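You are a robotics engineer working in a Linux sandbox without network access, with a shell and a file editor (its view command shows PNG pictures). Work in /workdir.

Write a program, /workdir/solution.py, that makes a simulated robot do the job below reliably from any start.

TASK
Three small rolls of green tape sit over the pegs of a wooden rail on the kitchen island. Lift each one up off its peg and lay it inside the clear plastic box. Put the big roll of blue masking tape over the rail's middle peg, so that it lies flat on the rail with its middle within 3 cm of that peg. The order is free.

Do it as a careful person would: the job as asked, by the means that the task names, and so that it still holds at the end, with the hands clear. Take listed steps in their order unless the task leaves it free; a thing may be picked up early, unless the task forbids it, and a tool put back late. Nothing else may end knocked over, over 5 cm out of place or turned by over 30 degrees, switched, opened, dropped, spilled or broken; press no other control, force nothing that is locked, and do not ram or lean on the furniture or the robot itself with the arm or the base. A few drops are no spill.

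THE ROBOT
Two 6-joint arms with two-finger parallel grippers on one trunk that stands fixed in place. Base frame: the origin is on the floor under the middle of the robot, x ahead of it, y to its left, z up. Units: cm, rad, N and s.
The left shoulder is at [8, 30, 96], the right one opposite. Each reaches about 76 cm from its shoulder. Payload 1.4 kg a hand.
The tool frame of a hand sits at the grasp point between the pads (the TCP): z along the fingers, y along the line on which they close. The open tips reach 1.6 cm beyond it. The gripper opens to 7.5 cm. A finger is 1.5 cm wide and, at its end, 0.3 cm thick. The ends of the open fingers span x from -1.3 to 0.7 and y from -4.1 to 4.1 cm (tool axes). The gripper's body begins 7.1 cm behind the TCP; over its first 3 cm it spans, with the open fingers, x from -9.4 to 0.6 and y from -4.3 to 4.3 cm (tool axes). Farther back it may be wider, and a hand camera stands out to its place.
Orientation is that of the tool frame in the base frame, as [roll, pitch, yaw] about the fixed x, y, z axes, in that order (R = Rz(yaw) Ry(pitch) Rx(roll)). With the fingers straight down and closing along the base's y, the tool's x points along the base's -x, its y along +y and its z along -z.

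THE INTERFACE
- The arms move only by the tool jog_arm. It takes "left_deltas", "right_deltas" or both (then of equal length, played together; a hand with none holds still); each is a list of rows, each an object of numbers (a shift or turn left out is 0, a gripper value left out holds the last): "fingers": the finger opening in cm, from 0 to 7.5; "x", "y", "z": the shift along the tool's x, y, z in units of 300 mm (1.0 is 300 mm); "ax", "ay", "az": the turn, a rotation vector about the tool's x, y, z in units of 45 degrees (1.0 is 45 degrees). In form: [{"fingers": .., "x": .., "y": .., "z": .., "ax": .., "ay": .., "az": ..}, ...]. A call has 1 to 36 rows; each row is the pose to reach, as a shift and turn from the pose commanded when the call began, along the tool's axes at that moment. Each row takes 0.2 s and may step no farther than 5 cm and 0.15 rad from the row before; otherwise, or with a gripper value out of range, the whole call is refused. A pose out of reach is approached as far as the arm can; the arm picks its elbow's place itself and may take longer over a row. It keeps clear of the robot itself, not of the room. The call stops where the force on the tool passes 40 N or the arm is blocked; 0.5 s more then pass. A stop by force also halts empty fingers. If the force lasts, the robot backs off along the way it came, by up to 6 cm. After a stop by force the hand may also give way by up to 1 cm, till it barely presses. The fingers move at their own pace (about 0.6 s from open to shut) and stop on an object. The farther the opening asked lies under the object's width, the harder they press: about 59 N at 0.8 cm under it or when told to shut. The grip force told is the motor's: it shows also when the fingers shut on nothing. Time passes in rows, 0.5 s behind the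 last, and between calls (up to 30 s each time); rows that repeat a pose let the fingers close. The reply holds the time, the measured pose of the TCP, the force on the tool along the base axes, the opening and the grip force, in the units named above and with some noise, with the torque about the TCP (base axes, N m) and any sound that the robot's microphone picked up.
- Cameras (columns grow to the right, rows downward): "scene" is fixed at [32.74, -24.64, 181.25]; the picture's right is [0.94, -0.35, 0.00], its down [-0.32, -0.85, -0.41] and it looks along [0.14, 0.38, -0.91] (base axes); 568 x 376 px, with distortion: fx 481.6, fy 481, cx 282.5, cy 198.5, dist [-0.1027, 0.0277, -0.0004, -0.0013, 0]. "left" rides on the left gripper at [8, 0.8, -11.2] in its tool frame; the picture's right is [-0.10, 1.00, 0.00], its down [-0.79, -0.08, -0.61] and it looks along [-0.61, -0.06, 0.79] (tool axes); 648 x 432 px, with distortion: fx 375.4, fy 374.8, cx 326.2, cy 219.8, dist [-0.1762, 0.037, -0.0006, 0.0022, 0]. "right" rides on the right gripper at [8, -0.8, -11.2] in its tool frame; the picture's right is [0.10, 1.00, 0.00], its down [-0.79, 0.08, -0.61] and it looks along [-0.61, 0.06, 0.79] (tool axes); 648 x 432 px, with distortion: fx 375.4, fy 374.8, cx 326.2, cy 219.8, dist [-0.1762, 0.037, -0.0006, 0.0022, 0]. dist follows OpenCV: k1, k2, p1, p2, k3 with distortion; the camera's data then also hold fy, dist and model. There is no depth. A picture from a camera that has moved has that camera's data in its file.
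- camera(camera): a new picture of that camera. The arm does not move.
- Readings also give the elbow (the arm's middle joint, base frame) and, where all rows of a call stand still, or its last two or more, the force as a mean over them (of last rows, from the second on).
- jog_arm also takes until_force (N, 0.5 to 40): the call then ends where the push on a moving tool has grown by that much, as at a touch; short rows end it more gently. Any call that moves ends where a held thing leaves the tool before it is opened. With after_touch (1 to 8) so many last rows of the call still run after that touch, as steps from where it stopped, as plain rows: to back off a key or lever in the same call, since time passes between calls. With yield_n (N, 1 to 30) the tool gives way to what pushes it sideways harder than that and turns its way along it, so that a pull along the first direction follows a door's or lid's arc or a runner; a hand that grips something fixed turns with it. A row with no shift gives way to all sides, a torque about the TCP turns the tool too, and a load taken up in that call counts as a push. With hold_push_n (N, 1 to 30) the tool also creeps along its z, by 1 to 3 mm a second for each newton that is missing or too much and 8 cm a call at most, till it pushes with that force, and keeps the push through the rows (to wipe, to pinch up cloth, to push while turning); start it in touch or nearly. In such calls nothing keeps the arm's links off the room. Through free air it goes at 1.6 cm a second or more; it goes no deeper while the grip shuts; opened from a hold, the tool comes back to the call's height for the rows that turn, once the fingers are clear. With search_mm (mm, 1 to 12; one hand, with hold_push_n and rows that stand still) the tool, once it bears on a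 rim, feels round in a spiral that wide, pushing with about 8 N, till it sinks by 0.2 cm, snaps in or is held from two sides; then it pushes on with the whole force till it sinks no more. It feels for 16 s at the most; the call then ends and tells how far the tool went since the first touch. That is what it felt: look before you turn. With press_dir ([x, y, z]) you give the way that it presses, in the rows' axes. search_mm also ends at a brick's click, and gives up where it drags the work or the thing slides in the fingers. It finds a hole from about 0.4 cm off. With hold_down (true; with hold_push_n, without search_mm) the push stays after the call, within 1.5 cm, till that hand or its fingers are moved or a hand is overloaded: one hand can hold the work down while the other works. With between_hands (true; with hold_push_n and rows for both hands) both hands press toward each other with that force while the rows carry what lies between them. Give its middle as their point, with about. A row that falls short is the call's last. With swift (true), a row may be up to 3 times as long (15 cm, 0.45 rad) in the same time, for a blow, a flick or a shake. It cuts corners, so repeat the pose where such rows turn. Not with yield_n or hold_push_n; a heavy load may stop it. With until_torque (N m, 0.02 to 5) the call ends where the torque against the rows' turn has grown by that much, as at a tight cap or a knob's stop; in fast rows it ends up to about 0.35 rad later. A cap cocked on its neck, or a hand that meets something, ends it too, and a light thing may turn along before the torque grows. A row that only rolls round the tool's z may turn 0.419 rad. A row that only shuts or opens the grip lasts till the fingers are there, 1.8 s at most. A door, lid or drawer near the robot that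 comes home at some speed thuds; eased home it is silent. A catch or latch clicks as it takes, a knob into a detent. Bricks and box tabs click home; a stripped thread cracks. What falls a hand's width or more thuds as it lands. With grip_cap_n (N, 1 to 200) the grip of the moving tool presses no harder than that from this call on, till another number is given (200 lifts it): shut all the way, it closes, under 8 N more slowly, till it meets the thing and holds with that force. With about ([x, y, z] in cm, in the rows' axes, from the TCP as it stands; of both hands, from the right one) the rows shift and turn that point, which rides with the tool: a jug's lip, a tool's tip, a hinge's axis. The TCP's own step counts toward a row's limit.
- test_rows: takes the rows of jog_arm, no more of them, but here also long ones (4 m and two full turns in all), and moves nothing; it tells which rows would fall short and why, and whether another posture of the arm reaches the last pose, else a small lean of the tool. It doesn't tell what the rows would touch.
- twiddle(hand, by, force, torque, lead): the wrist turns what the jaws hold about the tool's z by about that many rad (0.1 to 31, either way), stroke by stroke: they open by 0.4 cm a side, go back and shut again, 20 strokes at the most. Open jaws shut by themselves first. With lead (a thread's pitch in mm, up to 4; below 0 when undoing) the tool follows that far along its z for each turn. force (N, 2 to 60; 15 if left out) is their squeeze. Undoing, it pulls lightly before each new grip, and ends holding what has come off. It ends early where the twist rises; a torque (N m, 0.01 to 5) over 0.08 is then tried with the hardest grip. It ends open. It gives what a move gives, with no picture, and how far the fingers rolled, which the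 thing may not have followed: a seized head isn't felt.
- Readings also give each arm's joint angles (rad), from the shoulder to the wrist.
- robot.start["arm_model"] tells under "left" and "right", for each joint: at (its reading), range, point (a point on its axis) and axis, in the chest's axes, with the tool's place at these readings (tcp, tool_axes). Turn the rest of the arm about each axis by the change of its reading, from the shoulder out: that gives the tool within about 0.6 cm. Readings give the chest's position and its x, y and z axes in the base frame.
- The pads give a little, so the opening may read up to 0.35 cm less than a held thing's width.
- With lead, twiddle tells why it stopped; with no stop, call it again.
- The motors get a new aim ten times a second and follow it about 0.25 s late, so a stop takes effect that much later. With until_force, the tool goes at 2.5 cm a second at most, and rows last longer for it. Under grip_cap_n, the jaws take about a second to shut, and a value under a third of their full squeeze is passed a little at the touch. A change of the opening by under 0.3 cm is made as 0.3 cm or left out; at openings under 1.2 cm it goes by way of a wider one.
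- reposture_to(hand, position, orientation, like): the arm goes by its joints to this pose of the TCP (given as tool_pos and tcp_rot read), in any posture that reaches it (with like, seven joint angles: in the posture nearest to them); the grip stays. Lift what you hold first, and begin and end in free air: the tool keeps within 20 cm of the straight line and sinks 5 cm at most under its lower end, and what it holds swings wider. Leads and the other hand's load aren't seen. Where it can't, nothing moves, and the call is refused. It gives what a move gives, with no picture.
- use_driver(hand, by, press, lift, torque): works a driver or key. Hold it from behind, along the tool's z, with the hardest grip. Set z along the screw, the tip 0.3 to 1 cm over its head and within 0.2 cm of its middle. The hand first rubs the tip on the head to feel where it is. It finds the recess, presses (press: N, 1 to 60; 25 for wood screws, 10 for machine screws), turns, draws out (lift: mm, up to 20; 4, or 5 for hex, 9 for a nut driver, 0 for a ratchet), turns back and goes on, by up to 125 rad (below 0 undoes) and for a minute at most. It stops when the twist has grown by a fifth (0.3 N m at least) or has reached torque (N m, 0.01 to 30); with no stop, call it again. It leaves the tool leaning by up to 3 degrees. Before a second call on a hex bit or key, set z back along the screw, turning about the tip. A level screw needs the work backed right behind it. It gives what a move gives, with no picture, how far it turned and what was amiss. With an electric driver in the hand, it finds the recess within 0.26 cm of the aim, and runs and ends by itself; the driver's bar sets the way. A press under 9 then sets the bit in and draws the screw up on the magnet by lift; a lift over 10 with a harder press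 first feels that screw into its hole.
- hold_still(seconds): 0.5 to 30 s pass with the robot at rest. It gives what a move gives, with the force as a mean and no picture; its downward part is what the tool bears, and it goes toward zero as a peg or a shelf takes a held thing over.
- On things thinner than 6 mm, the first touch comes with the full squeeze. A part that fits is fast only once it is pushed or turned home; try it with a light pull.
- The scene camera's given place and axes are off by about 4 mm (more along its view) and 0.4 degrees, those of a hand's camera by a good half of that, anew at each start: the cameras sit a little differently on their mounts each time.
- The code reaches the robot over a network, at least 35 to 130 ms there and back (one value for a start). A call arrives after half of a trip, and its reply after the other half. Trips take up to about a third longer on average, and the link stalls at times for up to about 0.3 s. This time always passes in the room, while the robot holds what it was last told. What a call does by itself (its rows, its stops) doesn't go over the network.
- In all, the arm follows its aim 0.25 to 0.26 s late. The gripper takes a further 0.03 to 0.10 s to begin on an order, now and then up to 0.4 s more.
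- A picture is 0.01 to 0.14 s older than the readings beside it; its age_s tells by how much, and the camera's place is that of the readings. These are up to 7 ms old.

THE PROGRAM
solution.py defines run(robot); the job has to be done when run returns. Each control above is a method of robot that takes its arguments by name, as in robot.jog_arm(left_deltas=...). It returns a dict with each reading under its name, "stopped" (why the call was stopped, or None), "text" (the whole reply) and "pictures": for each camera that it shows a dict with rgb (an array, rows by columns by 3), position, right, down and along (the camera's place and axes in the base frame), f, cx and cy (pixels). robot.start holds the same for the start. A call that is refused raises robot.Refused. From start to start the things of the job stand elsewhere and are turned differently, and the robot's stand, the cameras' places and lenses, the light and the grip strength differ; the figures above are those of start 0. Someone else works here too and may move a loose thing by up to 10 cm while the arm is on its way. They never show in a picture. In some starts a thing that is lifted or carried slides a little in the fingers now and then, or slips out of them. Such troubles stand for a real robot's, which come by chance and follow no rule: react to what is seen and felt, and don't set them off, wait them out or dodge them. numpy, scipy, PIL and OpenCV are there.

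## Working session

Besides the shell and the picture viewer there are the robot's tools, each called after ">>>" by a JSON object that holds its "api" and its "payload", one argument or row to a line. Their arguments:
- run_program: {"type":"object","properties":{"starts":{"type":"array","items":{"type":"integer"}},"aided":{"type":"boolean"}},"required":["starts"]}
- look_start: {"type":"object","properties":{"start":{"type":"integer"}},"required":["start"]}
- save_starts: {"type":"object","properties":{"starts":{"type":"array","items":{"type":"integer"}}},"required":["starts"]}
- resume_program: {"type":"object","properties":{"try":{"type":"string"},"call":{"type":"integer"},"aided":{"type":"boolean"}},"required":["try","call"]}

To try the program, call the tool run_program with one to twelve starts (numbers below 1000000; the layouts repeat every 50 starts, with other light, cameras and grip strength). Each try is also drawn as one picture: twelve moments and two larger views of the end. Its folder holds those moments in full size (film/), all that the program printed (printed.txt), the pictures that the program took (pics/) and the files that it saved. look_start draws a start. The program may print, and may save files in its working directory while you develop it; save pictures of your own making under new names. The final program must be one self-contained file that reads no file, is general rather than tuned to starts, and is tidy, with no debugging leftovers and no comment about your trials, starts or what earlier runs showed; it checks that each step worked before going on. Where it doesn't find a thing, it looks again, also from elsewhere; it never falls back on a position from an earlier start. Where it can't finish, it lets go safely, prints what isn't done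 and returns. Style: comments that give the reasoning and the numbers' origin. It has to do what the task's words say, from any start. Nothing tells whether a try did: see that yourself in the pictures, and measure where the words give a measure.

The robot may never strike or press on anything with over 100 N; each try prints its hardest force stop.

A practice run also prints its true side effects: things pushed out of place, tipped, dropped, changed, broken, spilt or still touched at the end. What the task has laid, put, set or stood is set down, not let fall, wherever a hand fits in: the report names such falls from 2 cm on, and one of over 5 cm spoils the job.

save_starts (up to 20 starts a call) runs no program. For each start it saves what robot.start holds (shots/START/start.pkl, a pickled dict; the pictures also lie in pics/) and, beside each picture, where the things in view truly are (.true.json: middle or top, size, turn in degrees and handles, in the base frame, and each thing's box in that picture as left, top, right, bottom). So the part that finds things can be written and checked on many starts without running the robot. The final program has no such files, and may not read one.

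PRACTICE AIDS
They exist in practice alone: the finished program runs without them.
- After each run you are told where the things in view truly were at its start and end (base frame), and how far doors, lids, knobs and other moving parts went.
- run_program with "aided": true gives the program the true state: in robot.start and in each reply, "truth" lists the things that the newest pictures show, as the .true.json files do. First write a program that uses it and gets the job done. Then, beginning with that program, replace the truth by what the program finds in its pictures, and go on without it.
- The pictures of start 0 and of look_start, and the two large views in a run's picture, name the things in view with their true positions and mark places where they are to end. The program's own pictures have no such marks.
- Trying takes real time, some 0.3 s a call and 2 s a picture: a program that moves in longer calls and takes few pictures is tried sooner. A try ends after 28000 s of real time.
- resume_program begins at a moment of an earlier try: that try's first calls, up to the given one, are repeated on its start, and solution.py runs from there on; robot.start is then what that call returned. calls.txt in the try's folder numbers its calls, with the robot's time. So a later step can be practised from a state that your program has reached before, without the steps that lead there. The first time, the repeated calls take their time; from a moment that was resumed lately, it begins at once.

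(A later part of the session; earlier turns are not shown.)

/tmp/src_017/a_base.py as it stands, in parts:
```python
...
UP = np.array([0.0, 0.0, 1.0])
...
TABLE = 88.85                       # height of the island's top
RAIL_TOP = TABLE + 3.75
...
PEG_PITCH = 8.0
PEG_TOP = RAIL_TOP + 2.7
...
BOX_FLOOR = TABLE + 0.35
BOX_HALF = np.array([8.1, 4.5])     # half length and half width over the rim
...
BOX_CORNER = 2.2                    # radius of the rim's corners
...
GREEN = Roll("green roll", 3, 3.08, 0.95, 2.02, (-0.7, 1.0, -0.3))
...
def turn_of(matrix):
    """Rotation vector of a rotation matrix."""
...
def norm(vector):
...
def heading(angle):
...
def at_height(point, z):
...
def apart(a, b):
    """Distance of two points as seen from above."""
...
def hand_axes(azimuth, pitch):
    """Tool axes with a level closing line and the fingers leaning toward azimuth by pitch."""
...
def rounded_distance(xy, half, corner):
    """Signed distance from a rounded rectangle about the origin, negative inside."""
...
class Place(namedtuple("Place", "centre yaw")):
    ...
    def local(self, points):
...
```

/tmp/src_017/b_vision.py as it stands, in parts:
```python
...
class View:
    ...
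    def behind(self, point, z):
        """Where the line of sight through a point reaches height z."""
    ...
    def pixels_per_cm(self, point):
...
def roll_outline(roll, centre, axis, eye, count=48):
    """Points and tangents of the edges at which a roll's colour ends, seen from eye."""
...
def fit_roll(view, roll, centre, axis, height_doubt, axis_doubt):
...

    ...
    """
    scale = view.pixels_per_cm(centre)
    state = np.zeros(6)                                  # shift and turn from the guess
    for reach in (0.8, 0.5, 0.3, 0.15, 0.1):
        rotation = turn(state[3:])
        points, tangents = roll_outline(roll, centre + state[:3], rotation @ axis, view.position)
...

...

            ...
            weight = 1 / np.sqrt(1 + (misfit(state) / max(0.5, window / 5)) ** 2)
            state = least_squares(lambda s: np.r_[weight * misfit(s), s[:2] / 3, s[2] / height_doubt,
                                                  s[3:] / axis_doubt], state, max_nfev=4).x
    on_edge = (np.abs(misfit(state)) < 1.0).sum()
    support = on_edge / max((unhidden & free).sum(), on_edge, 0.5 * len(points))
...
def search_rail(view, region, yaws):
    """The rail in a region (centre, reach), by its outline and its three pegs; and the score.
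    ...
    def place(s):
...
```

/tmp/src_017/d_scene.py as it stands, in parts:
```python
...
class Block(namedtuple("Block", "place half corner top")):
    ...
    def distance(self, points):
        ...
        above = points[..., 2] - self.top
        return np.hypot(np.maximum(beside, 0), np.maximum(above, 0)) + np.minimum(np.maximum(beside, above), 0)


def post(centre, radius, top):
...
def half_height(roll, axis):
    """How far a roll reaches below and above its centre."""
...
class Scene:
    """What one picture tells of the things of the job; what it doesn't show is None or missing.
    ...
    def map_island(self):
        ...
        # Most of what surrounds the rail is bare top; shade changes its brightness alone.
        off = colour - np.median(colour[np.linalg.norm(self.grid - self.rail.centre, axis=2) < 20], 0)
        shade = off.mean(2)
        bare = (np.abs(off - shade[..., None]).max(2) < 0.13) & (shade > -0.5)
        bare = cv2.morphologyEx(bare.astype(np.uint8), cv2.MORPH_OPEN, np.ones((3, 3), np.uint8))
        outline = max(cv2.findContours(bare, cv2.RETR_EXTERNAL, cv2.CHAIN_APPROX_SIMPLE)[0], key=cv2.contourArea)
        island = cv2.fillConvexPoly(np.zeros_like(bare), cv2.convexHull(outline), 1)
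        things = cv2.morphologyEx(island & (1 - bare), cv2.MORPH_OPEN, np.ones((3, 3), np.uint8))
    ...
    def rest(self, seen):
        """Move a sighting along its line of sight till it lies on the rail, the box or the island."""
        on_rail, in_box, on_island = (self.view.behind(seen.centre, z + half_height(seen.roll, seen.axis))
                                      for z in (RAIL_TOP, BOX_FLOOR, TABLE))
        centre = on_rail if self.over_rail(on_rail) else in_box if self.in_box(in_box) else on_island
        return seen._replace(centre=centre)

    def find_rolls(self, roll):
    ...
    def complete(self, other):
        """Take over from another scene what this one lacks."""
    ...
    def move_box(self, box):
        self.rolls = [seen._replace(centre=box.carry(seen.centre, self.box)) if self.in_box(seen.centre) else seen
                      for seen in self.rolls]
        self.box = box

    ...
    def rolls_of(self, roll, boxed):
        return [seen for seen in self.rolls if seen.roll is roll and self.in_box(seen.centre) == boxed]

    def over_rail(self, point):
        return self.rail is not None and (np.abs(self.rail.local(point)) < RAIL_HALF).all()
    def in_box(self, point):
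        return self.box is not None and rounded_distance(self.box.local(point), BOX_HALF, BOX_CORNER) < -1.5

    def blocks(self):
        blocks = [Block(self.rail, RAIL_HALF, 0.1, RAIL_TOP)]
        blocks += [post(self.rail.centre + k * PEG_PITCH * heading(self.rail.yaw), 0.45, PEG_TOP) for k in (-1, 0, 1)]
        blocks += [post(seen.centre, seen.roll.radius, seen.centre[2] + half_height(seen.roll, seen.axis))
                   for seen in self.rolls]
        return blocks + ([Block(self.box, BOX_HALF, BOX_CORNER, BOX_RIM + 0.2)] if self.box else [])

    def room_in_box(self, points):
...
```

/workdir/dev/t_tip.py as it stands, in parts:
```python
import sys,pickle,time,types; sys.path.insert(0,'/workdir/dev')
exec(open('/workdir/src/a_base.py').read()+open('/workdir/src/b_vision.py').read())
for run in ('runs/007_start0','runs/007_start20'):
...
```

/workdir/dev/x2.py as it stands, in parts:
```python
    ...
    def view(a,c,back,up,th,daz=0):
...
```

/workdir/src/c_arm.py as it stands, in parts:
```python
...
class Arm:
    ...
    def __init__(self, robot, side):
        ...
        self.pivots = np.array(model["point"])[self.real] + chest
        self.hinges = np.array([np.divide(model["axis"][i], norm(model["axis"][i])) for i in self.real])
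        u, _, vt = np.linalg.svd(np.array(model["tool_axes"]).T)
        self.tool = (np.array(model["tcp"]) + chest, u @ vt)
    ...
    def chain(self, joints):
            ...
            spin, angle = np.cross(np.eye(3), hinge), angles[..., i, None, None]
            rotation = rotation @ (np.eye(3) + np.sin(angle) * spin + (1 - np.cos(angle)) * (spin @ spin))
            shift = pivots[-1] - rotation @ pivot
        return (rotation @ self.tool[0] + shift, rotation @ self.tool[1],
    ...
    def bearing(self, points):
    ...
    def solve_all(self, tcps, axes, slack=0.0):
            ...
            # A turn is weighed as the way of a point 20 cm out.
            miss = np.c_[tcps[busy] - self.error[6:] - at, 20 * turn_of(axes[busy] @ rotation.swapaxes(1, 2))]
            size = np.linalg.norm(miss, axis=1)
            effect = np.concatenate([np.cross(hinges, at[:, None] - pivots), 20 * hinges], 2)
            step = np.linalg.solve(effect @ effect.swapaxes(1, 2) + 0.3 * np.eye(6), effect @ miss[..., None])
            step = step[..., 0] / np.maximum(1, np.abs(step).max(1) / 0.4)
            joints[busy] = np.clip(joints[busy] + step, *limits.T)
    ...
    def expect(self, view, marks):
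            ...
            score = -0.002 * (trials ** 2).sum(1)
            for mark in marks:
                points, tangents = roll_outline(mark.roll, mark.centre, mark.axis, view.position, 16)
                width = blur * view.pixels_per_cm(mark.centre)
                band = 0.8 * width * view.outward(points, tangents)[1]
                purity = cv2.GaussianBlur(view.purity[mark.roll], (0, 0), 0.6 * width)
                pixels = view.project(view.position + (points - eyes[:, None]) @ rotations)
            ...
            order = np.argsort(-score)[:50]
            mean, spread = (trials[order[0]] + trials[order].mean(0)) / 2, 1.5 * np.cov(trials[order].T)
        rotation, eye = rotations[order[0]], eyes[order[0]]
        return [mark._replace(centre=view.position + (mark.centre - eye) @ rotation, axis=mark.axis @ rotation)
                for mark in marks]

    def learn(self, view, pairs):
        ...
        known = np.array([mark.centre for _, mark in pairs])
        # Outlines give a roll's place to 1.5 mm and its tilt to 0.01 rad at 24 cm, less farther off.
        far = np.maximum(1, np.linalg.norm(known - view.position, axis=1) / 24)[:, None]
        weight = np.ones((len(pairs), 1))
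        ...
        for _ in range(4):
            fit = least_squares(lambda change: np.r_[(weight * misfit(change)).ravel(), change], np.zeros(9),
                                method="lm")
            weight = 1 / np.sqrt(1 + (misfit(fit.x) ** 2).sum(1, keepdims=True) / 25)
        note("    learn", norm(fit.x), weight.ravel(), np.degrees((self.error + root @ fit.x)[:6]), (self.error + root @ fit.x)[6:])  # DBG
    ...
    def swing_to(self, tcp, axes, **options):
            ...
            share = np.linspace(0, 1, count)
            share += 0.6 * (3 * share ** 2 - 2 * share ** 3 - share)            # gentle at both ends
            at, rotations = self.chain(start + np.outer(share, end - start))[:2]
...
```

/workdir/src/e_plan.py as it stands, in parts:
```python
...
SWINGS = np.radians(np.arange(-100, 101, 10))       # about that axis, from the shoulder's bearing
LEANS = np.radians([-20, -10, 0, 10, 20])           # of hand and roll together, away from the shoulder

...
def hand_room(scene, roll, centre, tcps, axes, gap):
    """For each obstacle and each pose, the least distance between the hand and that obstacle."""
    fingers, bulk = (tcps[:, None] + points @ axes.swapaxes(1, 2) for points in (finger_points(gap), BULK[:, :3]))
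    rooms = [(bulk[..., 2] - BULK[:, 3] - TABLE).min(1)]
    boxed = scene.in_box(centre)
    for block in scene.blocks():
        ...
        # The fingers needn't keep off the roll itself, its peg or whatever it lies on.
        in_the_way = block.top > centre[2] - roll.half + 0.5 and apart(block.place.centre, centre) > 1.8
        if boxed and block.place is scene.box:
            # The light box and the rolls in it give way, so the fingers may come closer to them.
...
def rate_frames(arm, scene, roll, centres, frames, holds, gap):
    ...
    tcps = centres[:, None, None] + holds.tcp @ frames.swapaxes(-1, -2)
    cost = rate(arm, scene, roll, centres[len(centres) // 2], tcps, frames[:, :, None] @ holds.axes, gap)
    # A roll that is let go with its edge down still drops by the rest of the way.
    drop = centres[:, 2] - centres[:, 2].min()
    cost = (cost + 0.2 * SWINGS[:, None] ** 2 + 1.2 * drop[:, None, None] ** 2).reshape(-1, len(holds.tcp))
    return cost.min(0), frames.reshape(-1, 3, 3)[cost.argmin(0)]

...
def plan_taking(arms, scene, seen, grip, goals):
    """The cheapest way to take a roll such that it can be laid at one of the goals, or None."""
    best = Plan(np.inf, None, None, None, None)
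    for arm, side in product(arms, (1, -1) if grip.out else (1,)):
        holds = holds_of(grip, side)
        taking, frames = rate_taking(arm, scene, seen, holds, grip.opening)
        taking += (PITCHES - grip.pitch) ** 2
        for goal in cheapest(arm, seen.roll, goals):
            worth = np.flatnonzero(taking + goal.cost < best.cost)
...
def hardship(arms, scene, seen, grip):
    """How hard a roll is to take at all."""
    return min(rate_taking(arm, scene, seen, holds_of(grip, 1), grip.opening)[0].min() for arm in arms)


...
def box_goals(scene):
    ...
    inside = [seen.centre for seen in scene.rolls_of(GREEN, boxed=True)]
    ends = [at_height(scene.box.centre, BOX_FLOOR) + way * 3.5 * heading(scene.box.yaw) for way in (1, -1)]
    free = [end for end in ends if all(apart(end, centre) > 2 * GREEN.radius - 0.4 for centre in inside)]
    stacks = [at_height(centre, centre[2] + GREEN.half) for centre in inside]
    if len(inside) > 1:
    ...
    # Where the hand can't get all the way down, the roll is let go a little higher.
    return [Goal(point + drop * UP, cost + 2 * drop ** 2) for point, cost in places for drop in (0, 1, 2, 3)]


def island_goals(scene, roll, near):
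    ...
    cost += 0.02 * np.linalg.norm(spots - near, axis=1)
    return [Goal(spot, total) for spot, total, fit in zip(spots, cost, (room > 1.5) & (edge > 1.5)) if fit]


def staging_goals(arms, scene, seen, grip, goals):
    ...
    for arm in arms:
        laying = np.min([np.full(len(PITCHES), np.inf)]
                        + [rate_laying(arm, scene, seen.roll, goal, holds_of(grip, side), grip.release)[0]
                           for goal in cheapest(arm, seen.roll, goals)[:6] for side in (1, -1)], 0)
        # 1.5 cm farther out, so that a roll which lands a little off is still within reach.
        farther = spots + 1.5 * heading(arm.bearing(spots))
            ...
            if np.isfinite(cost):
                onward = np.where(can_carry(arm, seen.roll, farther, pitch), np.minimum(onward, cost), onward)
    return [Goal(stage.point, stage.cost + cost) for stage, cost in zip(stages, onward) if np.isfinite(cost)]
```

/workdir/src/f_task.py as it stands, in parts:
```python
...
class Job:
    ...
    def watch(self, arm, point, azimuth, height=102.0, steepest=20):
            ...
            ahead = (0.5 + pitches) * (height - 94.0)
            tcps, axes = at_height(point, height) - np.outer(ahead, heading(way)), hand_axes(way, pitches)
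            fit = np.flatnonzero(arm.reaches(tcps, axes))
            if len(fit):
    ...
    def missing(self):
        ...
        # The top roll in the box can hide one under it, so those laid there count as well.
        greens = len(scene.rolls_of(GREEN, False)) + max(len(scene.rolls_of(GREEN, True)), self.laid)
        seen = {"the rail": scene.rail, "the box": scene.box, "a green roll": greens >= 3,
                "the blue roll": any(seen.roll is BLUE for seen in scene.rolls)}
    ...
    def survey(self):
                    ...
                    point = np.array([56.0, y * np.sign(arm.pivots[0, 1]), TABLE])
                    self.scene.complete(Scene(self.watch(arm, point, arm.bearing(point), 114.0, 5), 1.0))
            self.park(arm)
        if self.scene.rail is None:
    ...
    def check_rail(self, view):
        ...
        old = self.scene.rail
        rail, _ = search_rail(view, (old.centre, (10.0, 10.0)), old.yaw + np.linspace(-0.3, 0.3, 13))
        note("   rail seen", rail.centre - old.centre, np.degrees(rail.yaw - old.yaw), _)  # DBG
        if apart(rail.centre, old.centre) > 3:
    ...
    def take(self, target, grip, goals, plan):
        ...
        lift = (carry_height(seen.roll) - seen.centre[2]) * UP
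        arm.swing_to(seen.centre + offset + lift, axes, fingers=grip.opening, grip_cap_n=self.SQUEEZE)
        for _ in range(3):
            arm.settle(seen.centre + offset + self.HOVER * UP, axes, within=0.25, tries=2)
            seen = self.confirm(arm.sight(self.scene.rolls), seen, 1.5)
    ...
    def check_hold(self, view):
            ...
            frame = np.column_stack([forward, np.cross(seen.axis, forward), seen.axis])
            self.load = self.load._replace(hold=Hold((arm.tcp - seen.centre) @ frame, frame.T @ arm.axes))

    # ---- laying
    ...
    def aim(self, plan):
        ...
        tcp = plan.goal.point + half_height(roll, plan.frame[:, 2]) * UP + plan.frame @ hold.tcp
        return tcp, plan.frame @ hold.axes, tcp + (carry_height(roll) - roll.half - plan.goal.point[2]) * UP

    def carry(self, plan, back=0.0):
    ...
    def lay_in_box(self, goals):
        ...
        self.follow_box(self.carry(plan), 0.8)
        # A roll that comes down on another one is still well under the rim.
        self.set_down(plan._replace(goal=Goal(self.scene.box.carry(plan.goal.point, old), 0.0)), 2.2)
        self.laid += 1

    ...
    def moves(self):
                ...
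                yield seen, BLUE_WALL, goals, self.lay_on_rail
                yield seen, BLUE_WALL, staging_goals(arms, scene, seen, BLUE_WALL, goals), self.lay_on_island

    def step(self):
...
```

```bash
cd /workdir; cat > /tmp/tidy.py <<'E'
def rep(p, pairs):
    s=open(p).read()
    for a,b in pairs:
        assert s.count(a)==1,(p,a,s.count(a))
        s=s.replace(a,b)
    open(p,'w').write(s)

rep('src/b_vision.py',[
('''            state = least_squares(lambda s: np.r_[weight * misfit(s), s[:2] / 3, s[2] / height_doubt,
                                                  s[3:] / axis_doubt], state, max_nfev=4).x
''','''            state = least_squares(lambda s: np.r_[weight * misfit(s), s / doubts], state,
                                  max_nfev=4).x
'''),
('''    state = np.zeros(6)                                  # shift and turn from the guess
''','''    state = np.zeros(6)                                  # shift and turn from the guess
    doubts = np.array([3.0, 3.0, height_doubt] + [axis_doubt] * 3)
'''),
])
rep('src/c_arm.py',[
('''        self.hinges = np.array([np.divide(model["axis"][i], norm(model["axis"][i])) for i in self.real])
''','''        hinges = np.array(model["axis"])[self.real]
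        self.hinges = hinges / np.linalg.norm(hinges, axis=1, keepdims=True)
'''),
('''            rotation = rotation @ (np.eye(3) + np.sin(angle) * spin + (1 - np.cos(angle)) * (spin @ spin))
''','''            bend = np.eye(3) + np.sin(angle) * spin + (1 - np.cos(angle)) * (spin @ spin)
            rotation = rotation @ bend
'''),
('''            miss = np.c_[tcps[busy] - self.error[6:] - at, 20 * turn_of(axes[busy] @ rotation.swapaxes(1, 2))]
''','''            miss = np.c_[tcps[busy] - self.error[6:] - at,
                         20 * turn_of(axes[busy] @ rotation.swapaxes(1, 2))]
'''),
('''            step = np.linalg.solve(effect @ effect.swapaxes(1, 2) + 0.3 * np.eye(6), effect @ miss[..., None])
''','''            damped = effect @ effect.swapaxes(1, 2) + 0.3 * np.eye(6)
            step = np.linalg.solve(damped, effect @ miss[..., None])
'''),
('''            for mark in marks:
                points, tangents = roll_outline(mark.roll, mark.centre, mark.axis, view.position, 16)
                width = blur * view.pixels_per_cm(mark.centre)
''','''            for roll, centre, axis, _ in marks:
                points, tangents = roll_outline(roll, centre, axis, view.position, 16)
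                width = blur * view.pixels_per_cm(centre)
'''),
('cv2.GaussianBlur(view.purity[mark.roll], (0, 0), 0.6 * width)','cv2.GaussianBlur(view.purity[roll], (0, 0), 0.6 * width)'),
('''            mean, spread = (trials[order[0]] + trials[order].mean(0)) / 2, 1.5 * np.cov(trials[order].T)
''','''            mean = (trials[order[0]] + trials[order].mean(0)) / 2
            spread = 1.5 * np.cov(trials[order].T)
'''),
('''        return [mark._replace(centre=view.position + (mark.centre - eye) @ rotation, axis=mark.axis @ rotation)
                for mark in marks]
''','''        return [mark._replace(centre=view.position + (mark.centre - eye) @ rotation,
                              axis=mark.axis @ rotation) for mark in marks]
'''),
('''        # Outlines give a roll's place to 1.5 mm and its tilt to 0.01 rad at 24 cm, less farther off.
''','''        # Within 24 cm, an outline gives a roll's place to 1.5 mm and its tilt to 0.01 rad.
'''),
('''            fit = least_squares(lambda change: np.r_[(weight * misfit(change)).ravel(), change], np.zeros(9),
                                method="lm")
''','''            fit = least_squares(lambda change: np.r_[(weight * misfit(change)).ravel(), change],
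                                np.zeros(9), method="lm")
'''),
('''- share)            # gentle at both ends''','''- share)        # gentle at both ends'''),
])
rep('src/d_scene.py',[
('''        return np.hypot(np.maximum(beside, 0), np.maximum(above, 0)) + np.minimum(np.maximum(beside, above), 0)
''','''        outside = np.hypot(np.maximum(beside, 0), np.maximum(above, 0))
        return outside + np.minimum(np.maximum(beside, above), 0)
'''),
('''        off = colour - np.median(colour[np.linalg.norm(self.grid - self.rail.centre, axis=2) < 20], 0)
''','''        near_rail = np.linalg.norm(self.grid - self.rail.centre, axis=2) < 20
        off = colour - np.median(colour[near_rail], 0)
'''),
('''        outline = max(cv2.findContours(bare, cv2.RETR_EXTERNAL, cv2.CHAIN_APPROX_SIMPLE)[0], key=cv2.contourArea)
''','''        outlines, _ = cv2.findContours(bare, cv2.RETR_EXTERNAL, cv2.CHAIN_APPROX_SIMPLE)
        outline = max(outlines, key=cv2.contourArea)
'''),
('''        """Move a sighting along its line of sight till it lies on the rail, the box or the island."""
        on_rail, in_box, on_island = (self.view.behind(seen.centre, z + half_height(seen.roll, seen.axis))
                                      for z in (RAIL_TOP, BOX_FLOOR, TABLE))
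        centre = on_rail if self.over_rail(on_rail) else in_box if self.in_box(in_box) else on_island
        return seen._replace(centre=centre)
''','''        """Move a sighting along its line of sight till it lies on the rail, box or island."""
        half = half_height(seen.roll, seen.axis)
        for z, bears in ((RAIL_TOP, self.over_rail), (BOX_FLOOR, self.in_box)):
            centre = self.view.behind(seen.centre, z + half)
            if bears(centre):
                return seen._replace(centre=centre)
        return seen._replace(centre=self.view.behind(seen.centre, TABLE + half))
'''),
('''        self.rolls = [seen._replace(centre=box.carry(seen.centre, self.box)) if self.in_box(seen.centre) else seen
                      for seen in self.rolls]
''','''        self.rolls = [seen._replace(centre=box.carry(seen.centre, self.box))
                      if self.in_box(seen.centre) else seen for seen in self.rolls]
'''),
('''        return [seen for seen in self.rolls if seen.roll is roll and self.in_box(seen.centre) == boxed]
''','''        return [seen for seen in self.rolls
                if seen.roll is roll and self.in_box(seen.centre) == boxed]
'''),
('''        return self.box is not None and rounded_distance(self.box.local(point), BOX_HALF, BOX_CORNER) < -1.5
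''','''        return (self.box is not None
                and rounded_distance(self.box.local(point), BOX_HALF, BOX_CORNER) < -1.5)
'''),
('''        blocks += [post(self.rail.centre + k * PEG_PITCH * heading(self.rail.yaw), 0.45, PEG_TOP) for k in (-1, 0, 1)]
        blocks += [post(seen.centre, seen.roll.radius, seen.centre[2] + half_height(seen.roll, seen.axis))
                   for seen in self.rolls]
''','''        blocks += [post(self.rail.centre + k * PEG_PITCH * heading(self.rail.yaw), 0.45, PEG_TOP)
                   for k in (-1, 0, 1)]
        blocks += [post(centre, roll.radius, centre[2] + half_height(roll, axis))
                   for roll, centre, axis, _ in self.rolls]
'''),
])
rep('src/e_plan.py',[
('''LEANS = np.radians([-20, -10, 0, 10, 20])           # of hand and roll together, away from the shoulder''',
 '''LEANS = np.radians([-20, -10, 0, 10, 20])           # of hand and roll together, outward'''),
('''    fingers, bulk = (tcps[:, None] + points @ axes.swapaxes(1, 2) for points in (finger_points(gap), BULK[:, :3]))
''','''    fingers, bulk = (tcps[:, None] + points @ axes.swapaxes(1, 2)
                     for points in (finger_points(gap), BULK[:, :3]))
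'''),
('''        in_the_way = block.top > centre[2] - roll.half + 0.5 and apart(block.place.centre, centre) > 1.8
''','''        in_the_way = (block.top > centre[2] - roll.half + 0.5
                      and apart(block.place.centre, centre) > 1.8)
'''),
('''    cost = rate(arm, scene, roll, centres[len(centres) // 2], tcps, frames[:, :, None] @ holds.axes, gap)
''','''    axes = frames[:, :, None] @ holds.axes
    cost = rate(arm, scene, roll, centres[len(centres) // 2], tcps, axes, gap)
'''),
('''    cost = (cost + 0.2 * SWINGS[:, None] ** 2 + 1.2 * drop[:, None, None] ** 2).reshape(-1, len(holds.tcp))
''','''    cost += 0.2 * SWINGS[:, None] ** 2 + 1.2 * drop[:, None, None] ** 2
    cost = cost.reshape(-1, len(holds.tcp))
'''),
('''    return min(rate_taking(arm, scene, seen, holds_of(grip, 1), grip.opening)[0].min() for arm in arms)
''','''    holds = holds_of(grip, 1)
    return min(rate_taking(arm, scene, seen, holds, grip.opening)[0].min() for arm in arms)
'''),
('''    best = Plan(np.inf, None, None, None, None)
    for goal in cheapest(arm, roll, goals):
        if goal.cost < best.cost:
            cost, frames = rate_laying(arm, scene, roll, goal, Hold(hold.tcp[None], hold.axes[None]), gap)
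''','''    best = Plan(np.inf, None, None, None, None)
    holds = Hold(hold.tcp[None], hold.axes[None])
    for goal in cheapest(arm, roll, goals):
        if goal.cost < best.cost:
            cost, frames = rate_laying(arm, scene, roll, goal, holds, gap)
'''),
('''    ends = [at_height(scene.box.centre, BOX_FLOOR) + way * 3.5 * heading(scene.box.yaw) for way in (1, -1)]
    free = [end for end in ends if all(apart(end, centre) > 2 * GREEN.radius - 0.4 for centre in inside)]
''','''    middle = at_height(scene.box.centre, BOX_FLOOR)
    ends = [middle + way * 3.5 * heading(scene.box.yaw) for way in (1, -1)]
    free = [end for end in ends
            if all(apart(end, centre) > 2 * GREEN.radius - 0.4 for centre in inside)]
'''),
('''    return [Goal(point + drop * UP, cost + 2 * drop ** 2) for point, cost in places for drop in (0, 1, 2, 3)]
''','''    return [Goal(point + drop * UP, cost + 2 * drop ** 2)
            for point, cost in places for drop in (0, 1, 2, 3)]
'''),
('''    return [Goal(spot, total) for spot, total, fit in zip(spots, cost, (room > 1.5) & (edge > 1.5)) if fit]
''','''    fit = (room > 1.5) & (edge > 1.5)
    return [Goal(spot, total) for spot, total in zip(spots[fit], cost[fit])]
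'''),
('''        laying = np.min([np.full(len(PITCHES), np.inf)]
                        + [rate_laying(arm, scene, seen.roll, goal, holds_of(grip, side), grip.release)[0]
                           for goal in cheapest(arm, seen.roll, goals)[:6] for side in (1, -1)], 0)
''','''        laying = np.full(len(PITCHES), np.inf)
        for goal, side in product(cheapest(arm, seen.roll, goals)[:6], (1, -1)):
            costs, _ = rate_laying(arm, scene, seen.roll, goal, holds_of(grip, side), grip.release)
            laying = np.minimum(laying, costs)
'''),
('''                onward = np.where(can_carry(arm, seen.roll, farther, pitch), np.minimum(onward, cost), onward)
    return [Goal(stage.point, stage.cost + cost) for stage, cost in zip(stages, onward) if np.isfinite(cost)]
''','''                fit = can_carry(arm, seen.roll, farther, pitch)
                onward[fit] = np.minimum(onward[fit], cost)
    return [Goal(stage.point, stage.cost + cost)
            for stage, cost in zip(stages, onward) if np.isfinite(cost)]
'''),
])
rep('src/f_task.py',[
('''            tcps, axes = at_height(point, height) - np.outer(ahead, heading(way)), hand_axes(way, pitches)
''','''            tcps = at_height(point, height) - np.outer(ahead, heading(way))
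            axes = hand_axes(way, pitches)
'''),
('''        greens = len(scene.rolls_of(GREEN, False)) + max(len(scene.rolls_of(GREEN, True)), self.laid)
''','''        greens = max(len(scene.rolls_of(GREEN, boxed=True)), self.laid)
        greens += len(scene.rolls_of(GREEN, boxed=False))
'''),
('''                    self.scene.complete(Scene(self.watch(arm, point, arm.bearing(point), 114.0, 5), 1.0))
''','''                    view = self.watch(arm, point, arm.bearing(point), height=114.0, steepest=5)
                    self.scene.complete(Scene(view, slack=1.0))
'''),
('''        rail, _ = search_rail(view, (old.centre, (10.0, 10.0)), old.yaw + np.linspace(-0.3, 0.3, 13))
''','''        yaws = old.yaw + np.linspace(-0.3, 0.3, 13)
        rail, _ = search_rail(view, (old.centre, (10.0, 10.0)), yaws)
'''),
('''        arm.swing_to(seen.centre + offset + lift, axes, fingers=grip.opening, grip_cap_n=self.SQUEEZE)
''','''        arm.swing_to(seen.centre + offset + lift, axes,
                     fingers=grip.opening, grip_cap_n=self.SQUEEZE)
'''),
('''            self.load = self.load._replace(hold=Hold((arm.tcp - seen.centre) @ frame, frame.T @ arm.axes))
''','''            hold = Hold((arm.tcp - seen.centre) @ frame, frame.T @ arm.axes)
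            self.load = self.load._replace(hold=hold)
'''),
('''        return tcp, plan.frame @ hold.axes, tcp + (carry_height(roll) - roll.half - plan.goal.point[2]) * UP
''','''        lift = carry_height(roll) - roll.half - plan.goal.point[2]
        return tcp, plan.frame @ hold.axes, tcp + lift * UP
'''),
('''        # A roll that comes down on another one is still well under the rim.
        self.set_down(plan._replace(goal=Goal(self.scene.box.carry(plan.goal.point, old), 0.0)), 2.2)
''','''        goal = Goal(self.scene.box.carry(plan.goal.point, old), 0.0)
        # A roll that comes down on another one is still well under the rim.
        self.set_down(plan._replace(goal=goal), 2.2)
'''),
('''                yield seen, BLUE_WALL, staging_goals(arms, scene, seen, BLUE_WALL, goals), self.lay_on_island
''','''                stages = staging_goals(arms, scene, seen, BLUE_WALL, goals)
                yield seen, BLUE_WALL, stages, self.lay_on_island
'''),
])
E
cat dev/t_plan.py; head -c 1500 dev/lib.py; export OMP_NUM_THREADS=1; timeout 250 python3 dev/t_plan.py 0 4 > out/p_before.txt 2>&1; python3 /tmp/tidy.py; ./build.sh dbg; timeout 250 python3 dev/t_plan.py 0 4 > out/p_after.txt 2>&1; diff out/p_before.txt out/p_after.txt | head -20; tail -n 5 out/p_after.txt; awk 'length>100 && !/# DBG$/ {print FILENAME":"FNR": "$0}' src/*.py
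```

```text
exec(open('/workdir/dev/lib.py').read())
import time
def lay(p,sc,roll,grip):
    q=plan_laying(p.arm,sc,roll,p.hold,grip.release,[p.goal])
    return '%s%d/%d'%(p.arm.side[0],round(np.degrees(np.arccos(-p.hold.axes[2,2]))),round(np.degrees(tilt_of(q.frame[:,2]))))
for i in range(int(sys.argv[1]),50,int(sys.argv[2])):
    t0=time.time()
    st=pickle.load(open(f'shots/{i}/start.pkl','rb')); v=View(st['pictures']['scene']); sc=Scene(v); sc.map_island(); assert len(sc.rolls)==4 and sc.box and all(tilt_of(s.axis)==0 for s in sc.rolls),i; A=[Arm(Fake(st),h) for h in('left','right')]
    o=[]
    def pop(s): sc.rolls=[x for x in sc.rolls if x is not s]
    for k in range(3):
        bg=box_goals(sc)
        P=[(plan_taking(A,sc,s,ACROSS,staging_goals(A,sc,s,GREEN_WALL,bg)),s) for s in sorted([s for s in sc.rolls if s.roll is GREEN and sc.over_rail(s.centre)],key=lambda s:hardship(A,sc,s,ACROSS))[:1]]
        P=[x for x in P if x[0]]
        if not P: o.append('NO PEG PLAN'); break
        p,s=min(P,key=lambda x:x[0].cost); pop(s); t=Sighting(GREEN,p.goal.point+.95*UP,UP,1); sc.rolls.append(t)
        q=plan_taking(A,sc,t,GREEN_WALL,bg)
        if not q: o.append('NO BOX PLAN'); break
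        o.append('%s%.1f>%s,%.1f%s'%(p.arm.side[0],p.cost,lay(q,sc,GREEN,GREEN_WALL),q.cost,'!%d'%q.goal.cost if q.goal.cost else '')); pop(t); sc.rolls.append(Sighting(GREEN,at_height(q.goal.point,90.15),UP,1))
    b=[s for s in sc.rolls if s.roll is BLUE][0]
    p=plan_taking(A,sc,b,BLUE_WALL,[Goal(sc.rail.centre,0)])
    if i in (2,6,10) or '!' in ''.join(o) or 'NO' in ''.join(o) or not p or max(float(x.split(',')[1]) for x in o)>1.2 or max(float(x[1:4]) for x in o)>3: print(i,*o,'|','%.1f'%p.cost if p else 'NO RING PLAN','%.0fs'%(time.time()-t0),flush=True)
import pickle,glob,sys,os
import numpy as np
np.set_printoptions(precision=2, suppress=True, linewidth=200)
def note(*a): pass
for f in sorted(glob.glob('/workdir/src/[a-z]_*.py')): exec(compile(open(f).read(),f,'exec'))
class Fake:
    def __init__(s,start): s.start=start
def things(tr,n): return [x for x in tr if x['name']==n and 'centre' in x]
import json,time
def load_pic(path):
    p=json.load(open(path[:-4]+'.json')); p['rgb']=cv2.imread(path)[...,::-1]; return View(p)
sys.path.insert(0,'/workdir/dev')
from pics import files as _files
def hand_view(run,call):
    pos,ax,n,c=[x for x in pickle.load(open(f'runs/{run}/views.pkl','rb')) if x[2]==call][0]
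    v=load_pic(_files(run)[call]); v.position,v.axes=pos,ax
    c['rolls']=[Sighting(GREEN if n[0]=='g' else BLUE,p,a,1) for n,p,a in c['rolls']]
    for k in ('rail','box'): c[k]=c[k] and Place(*c[k])
    return v,c
def draw(im,v,s,col,k=1):
    for p in v.project(roll_outline(s.roll,s.centre,s.axis,v.position)[0]): cv2.circle(im,tuple(np.round(p*k).astype(int).tolist()),2,col,-1)
1709 lines
1c1
< 0 l1.2>l35/0,0.7 l1.8>l25/10,1.3 l0.8>l35/0,0.1 | 0.2 13s
---
> 0 l1.2>l35/0,0.7 l1.8>l25/10,1.3 l0.8>l35/0,0.1 | 0.2 11s
0 l1.2>l35/0,0.7 l1.8>l25/10,1.3 l0.8>l35/0,0.1 | 0.2 11s
```

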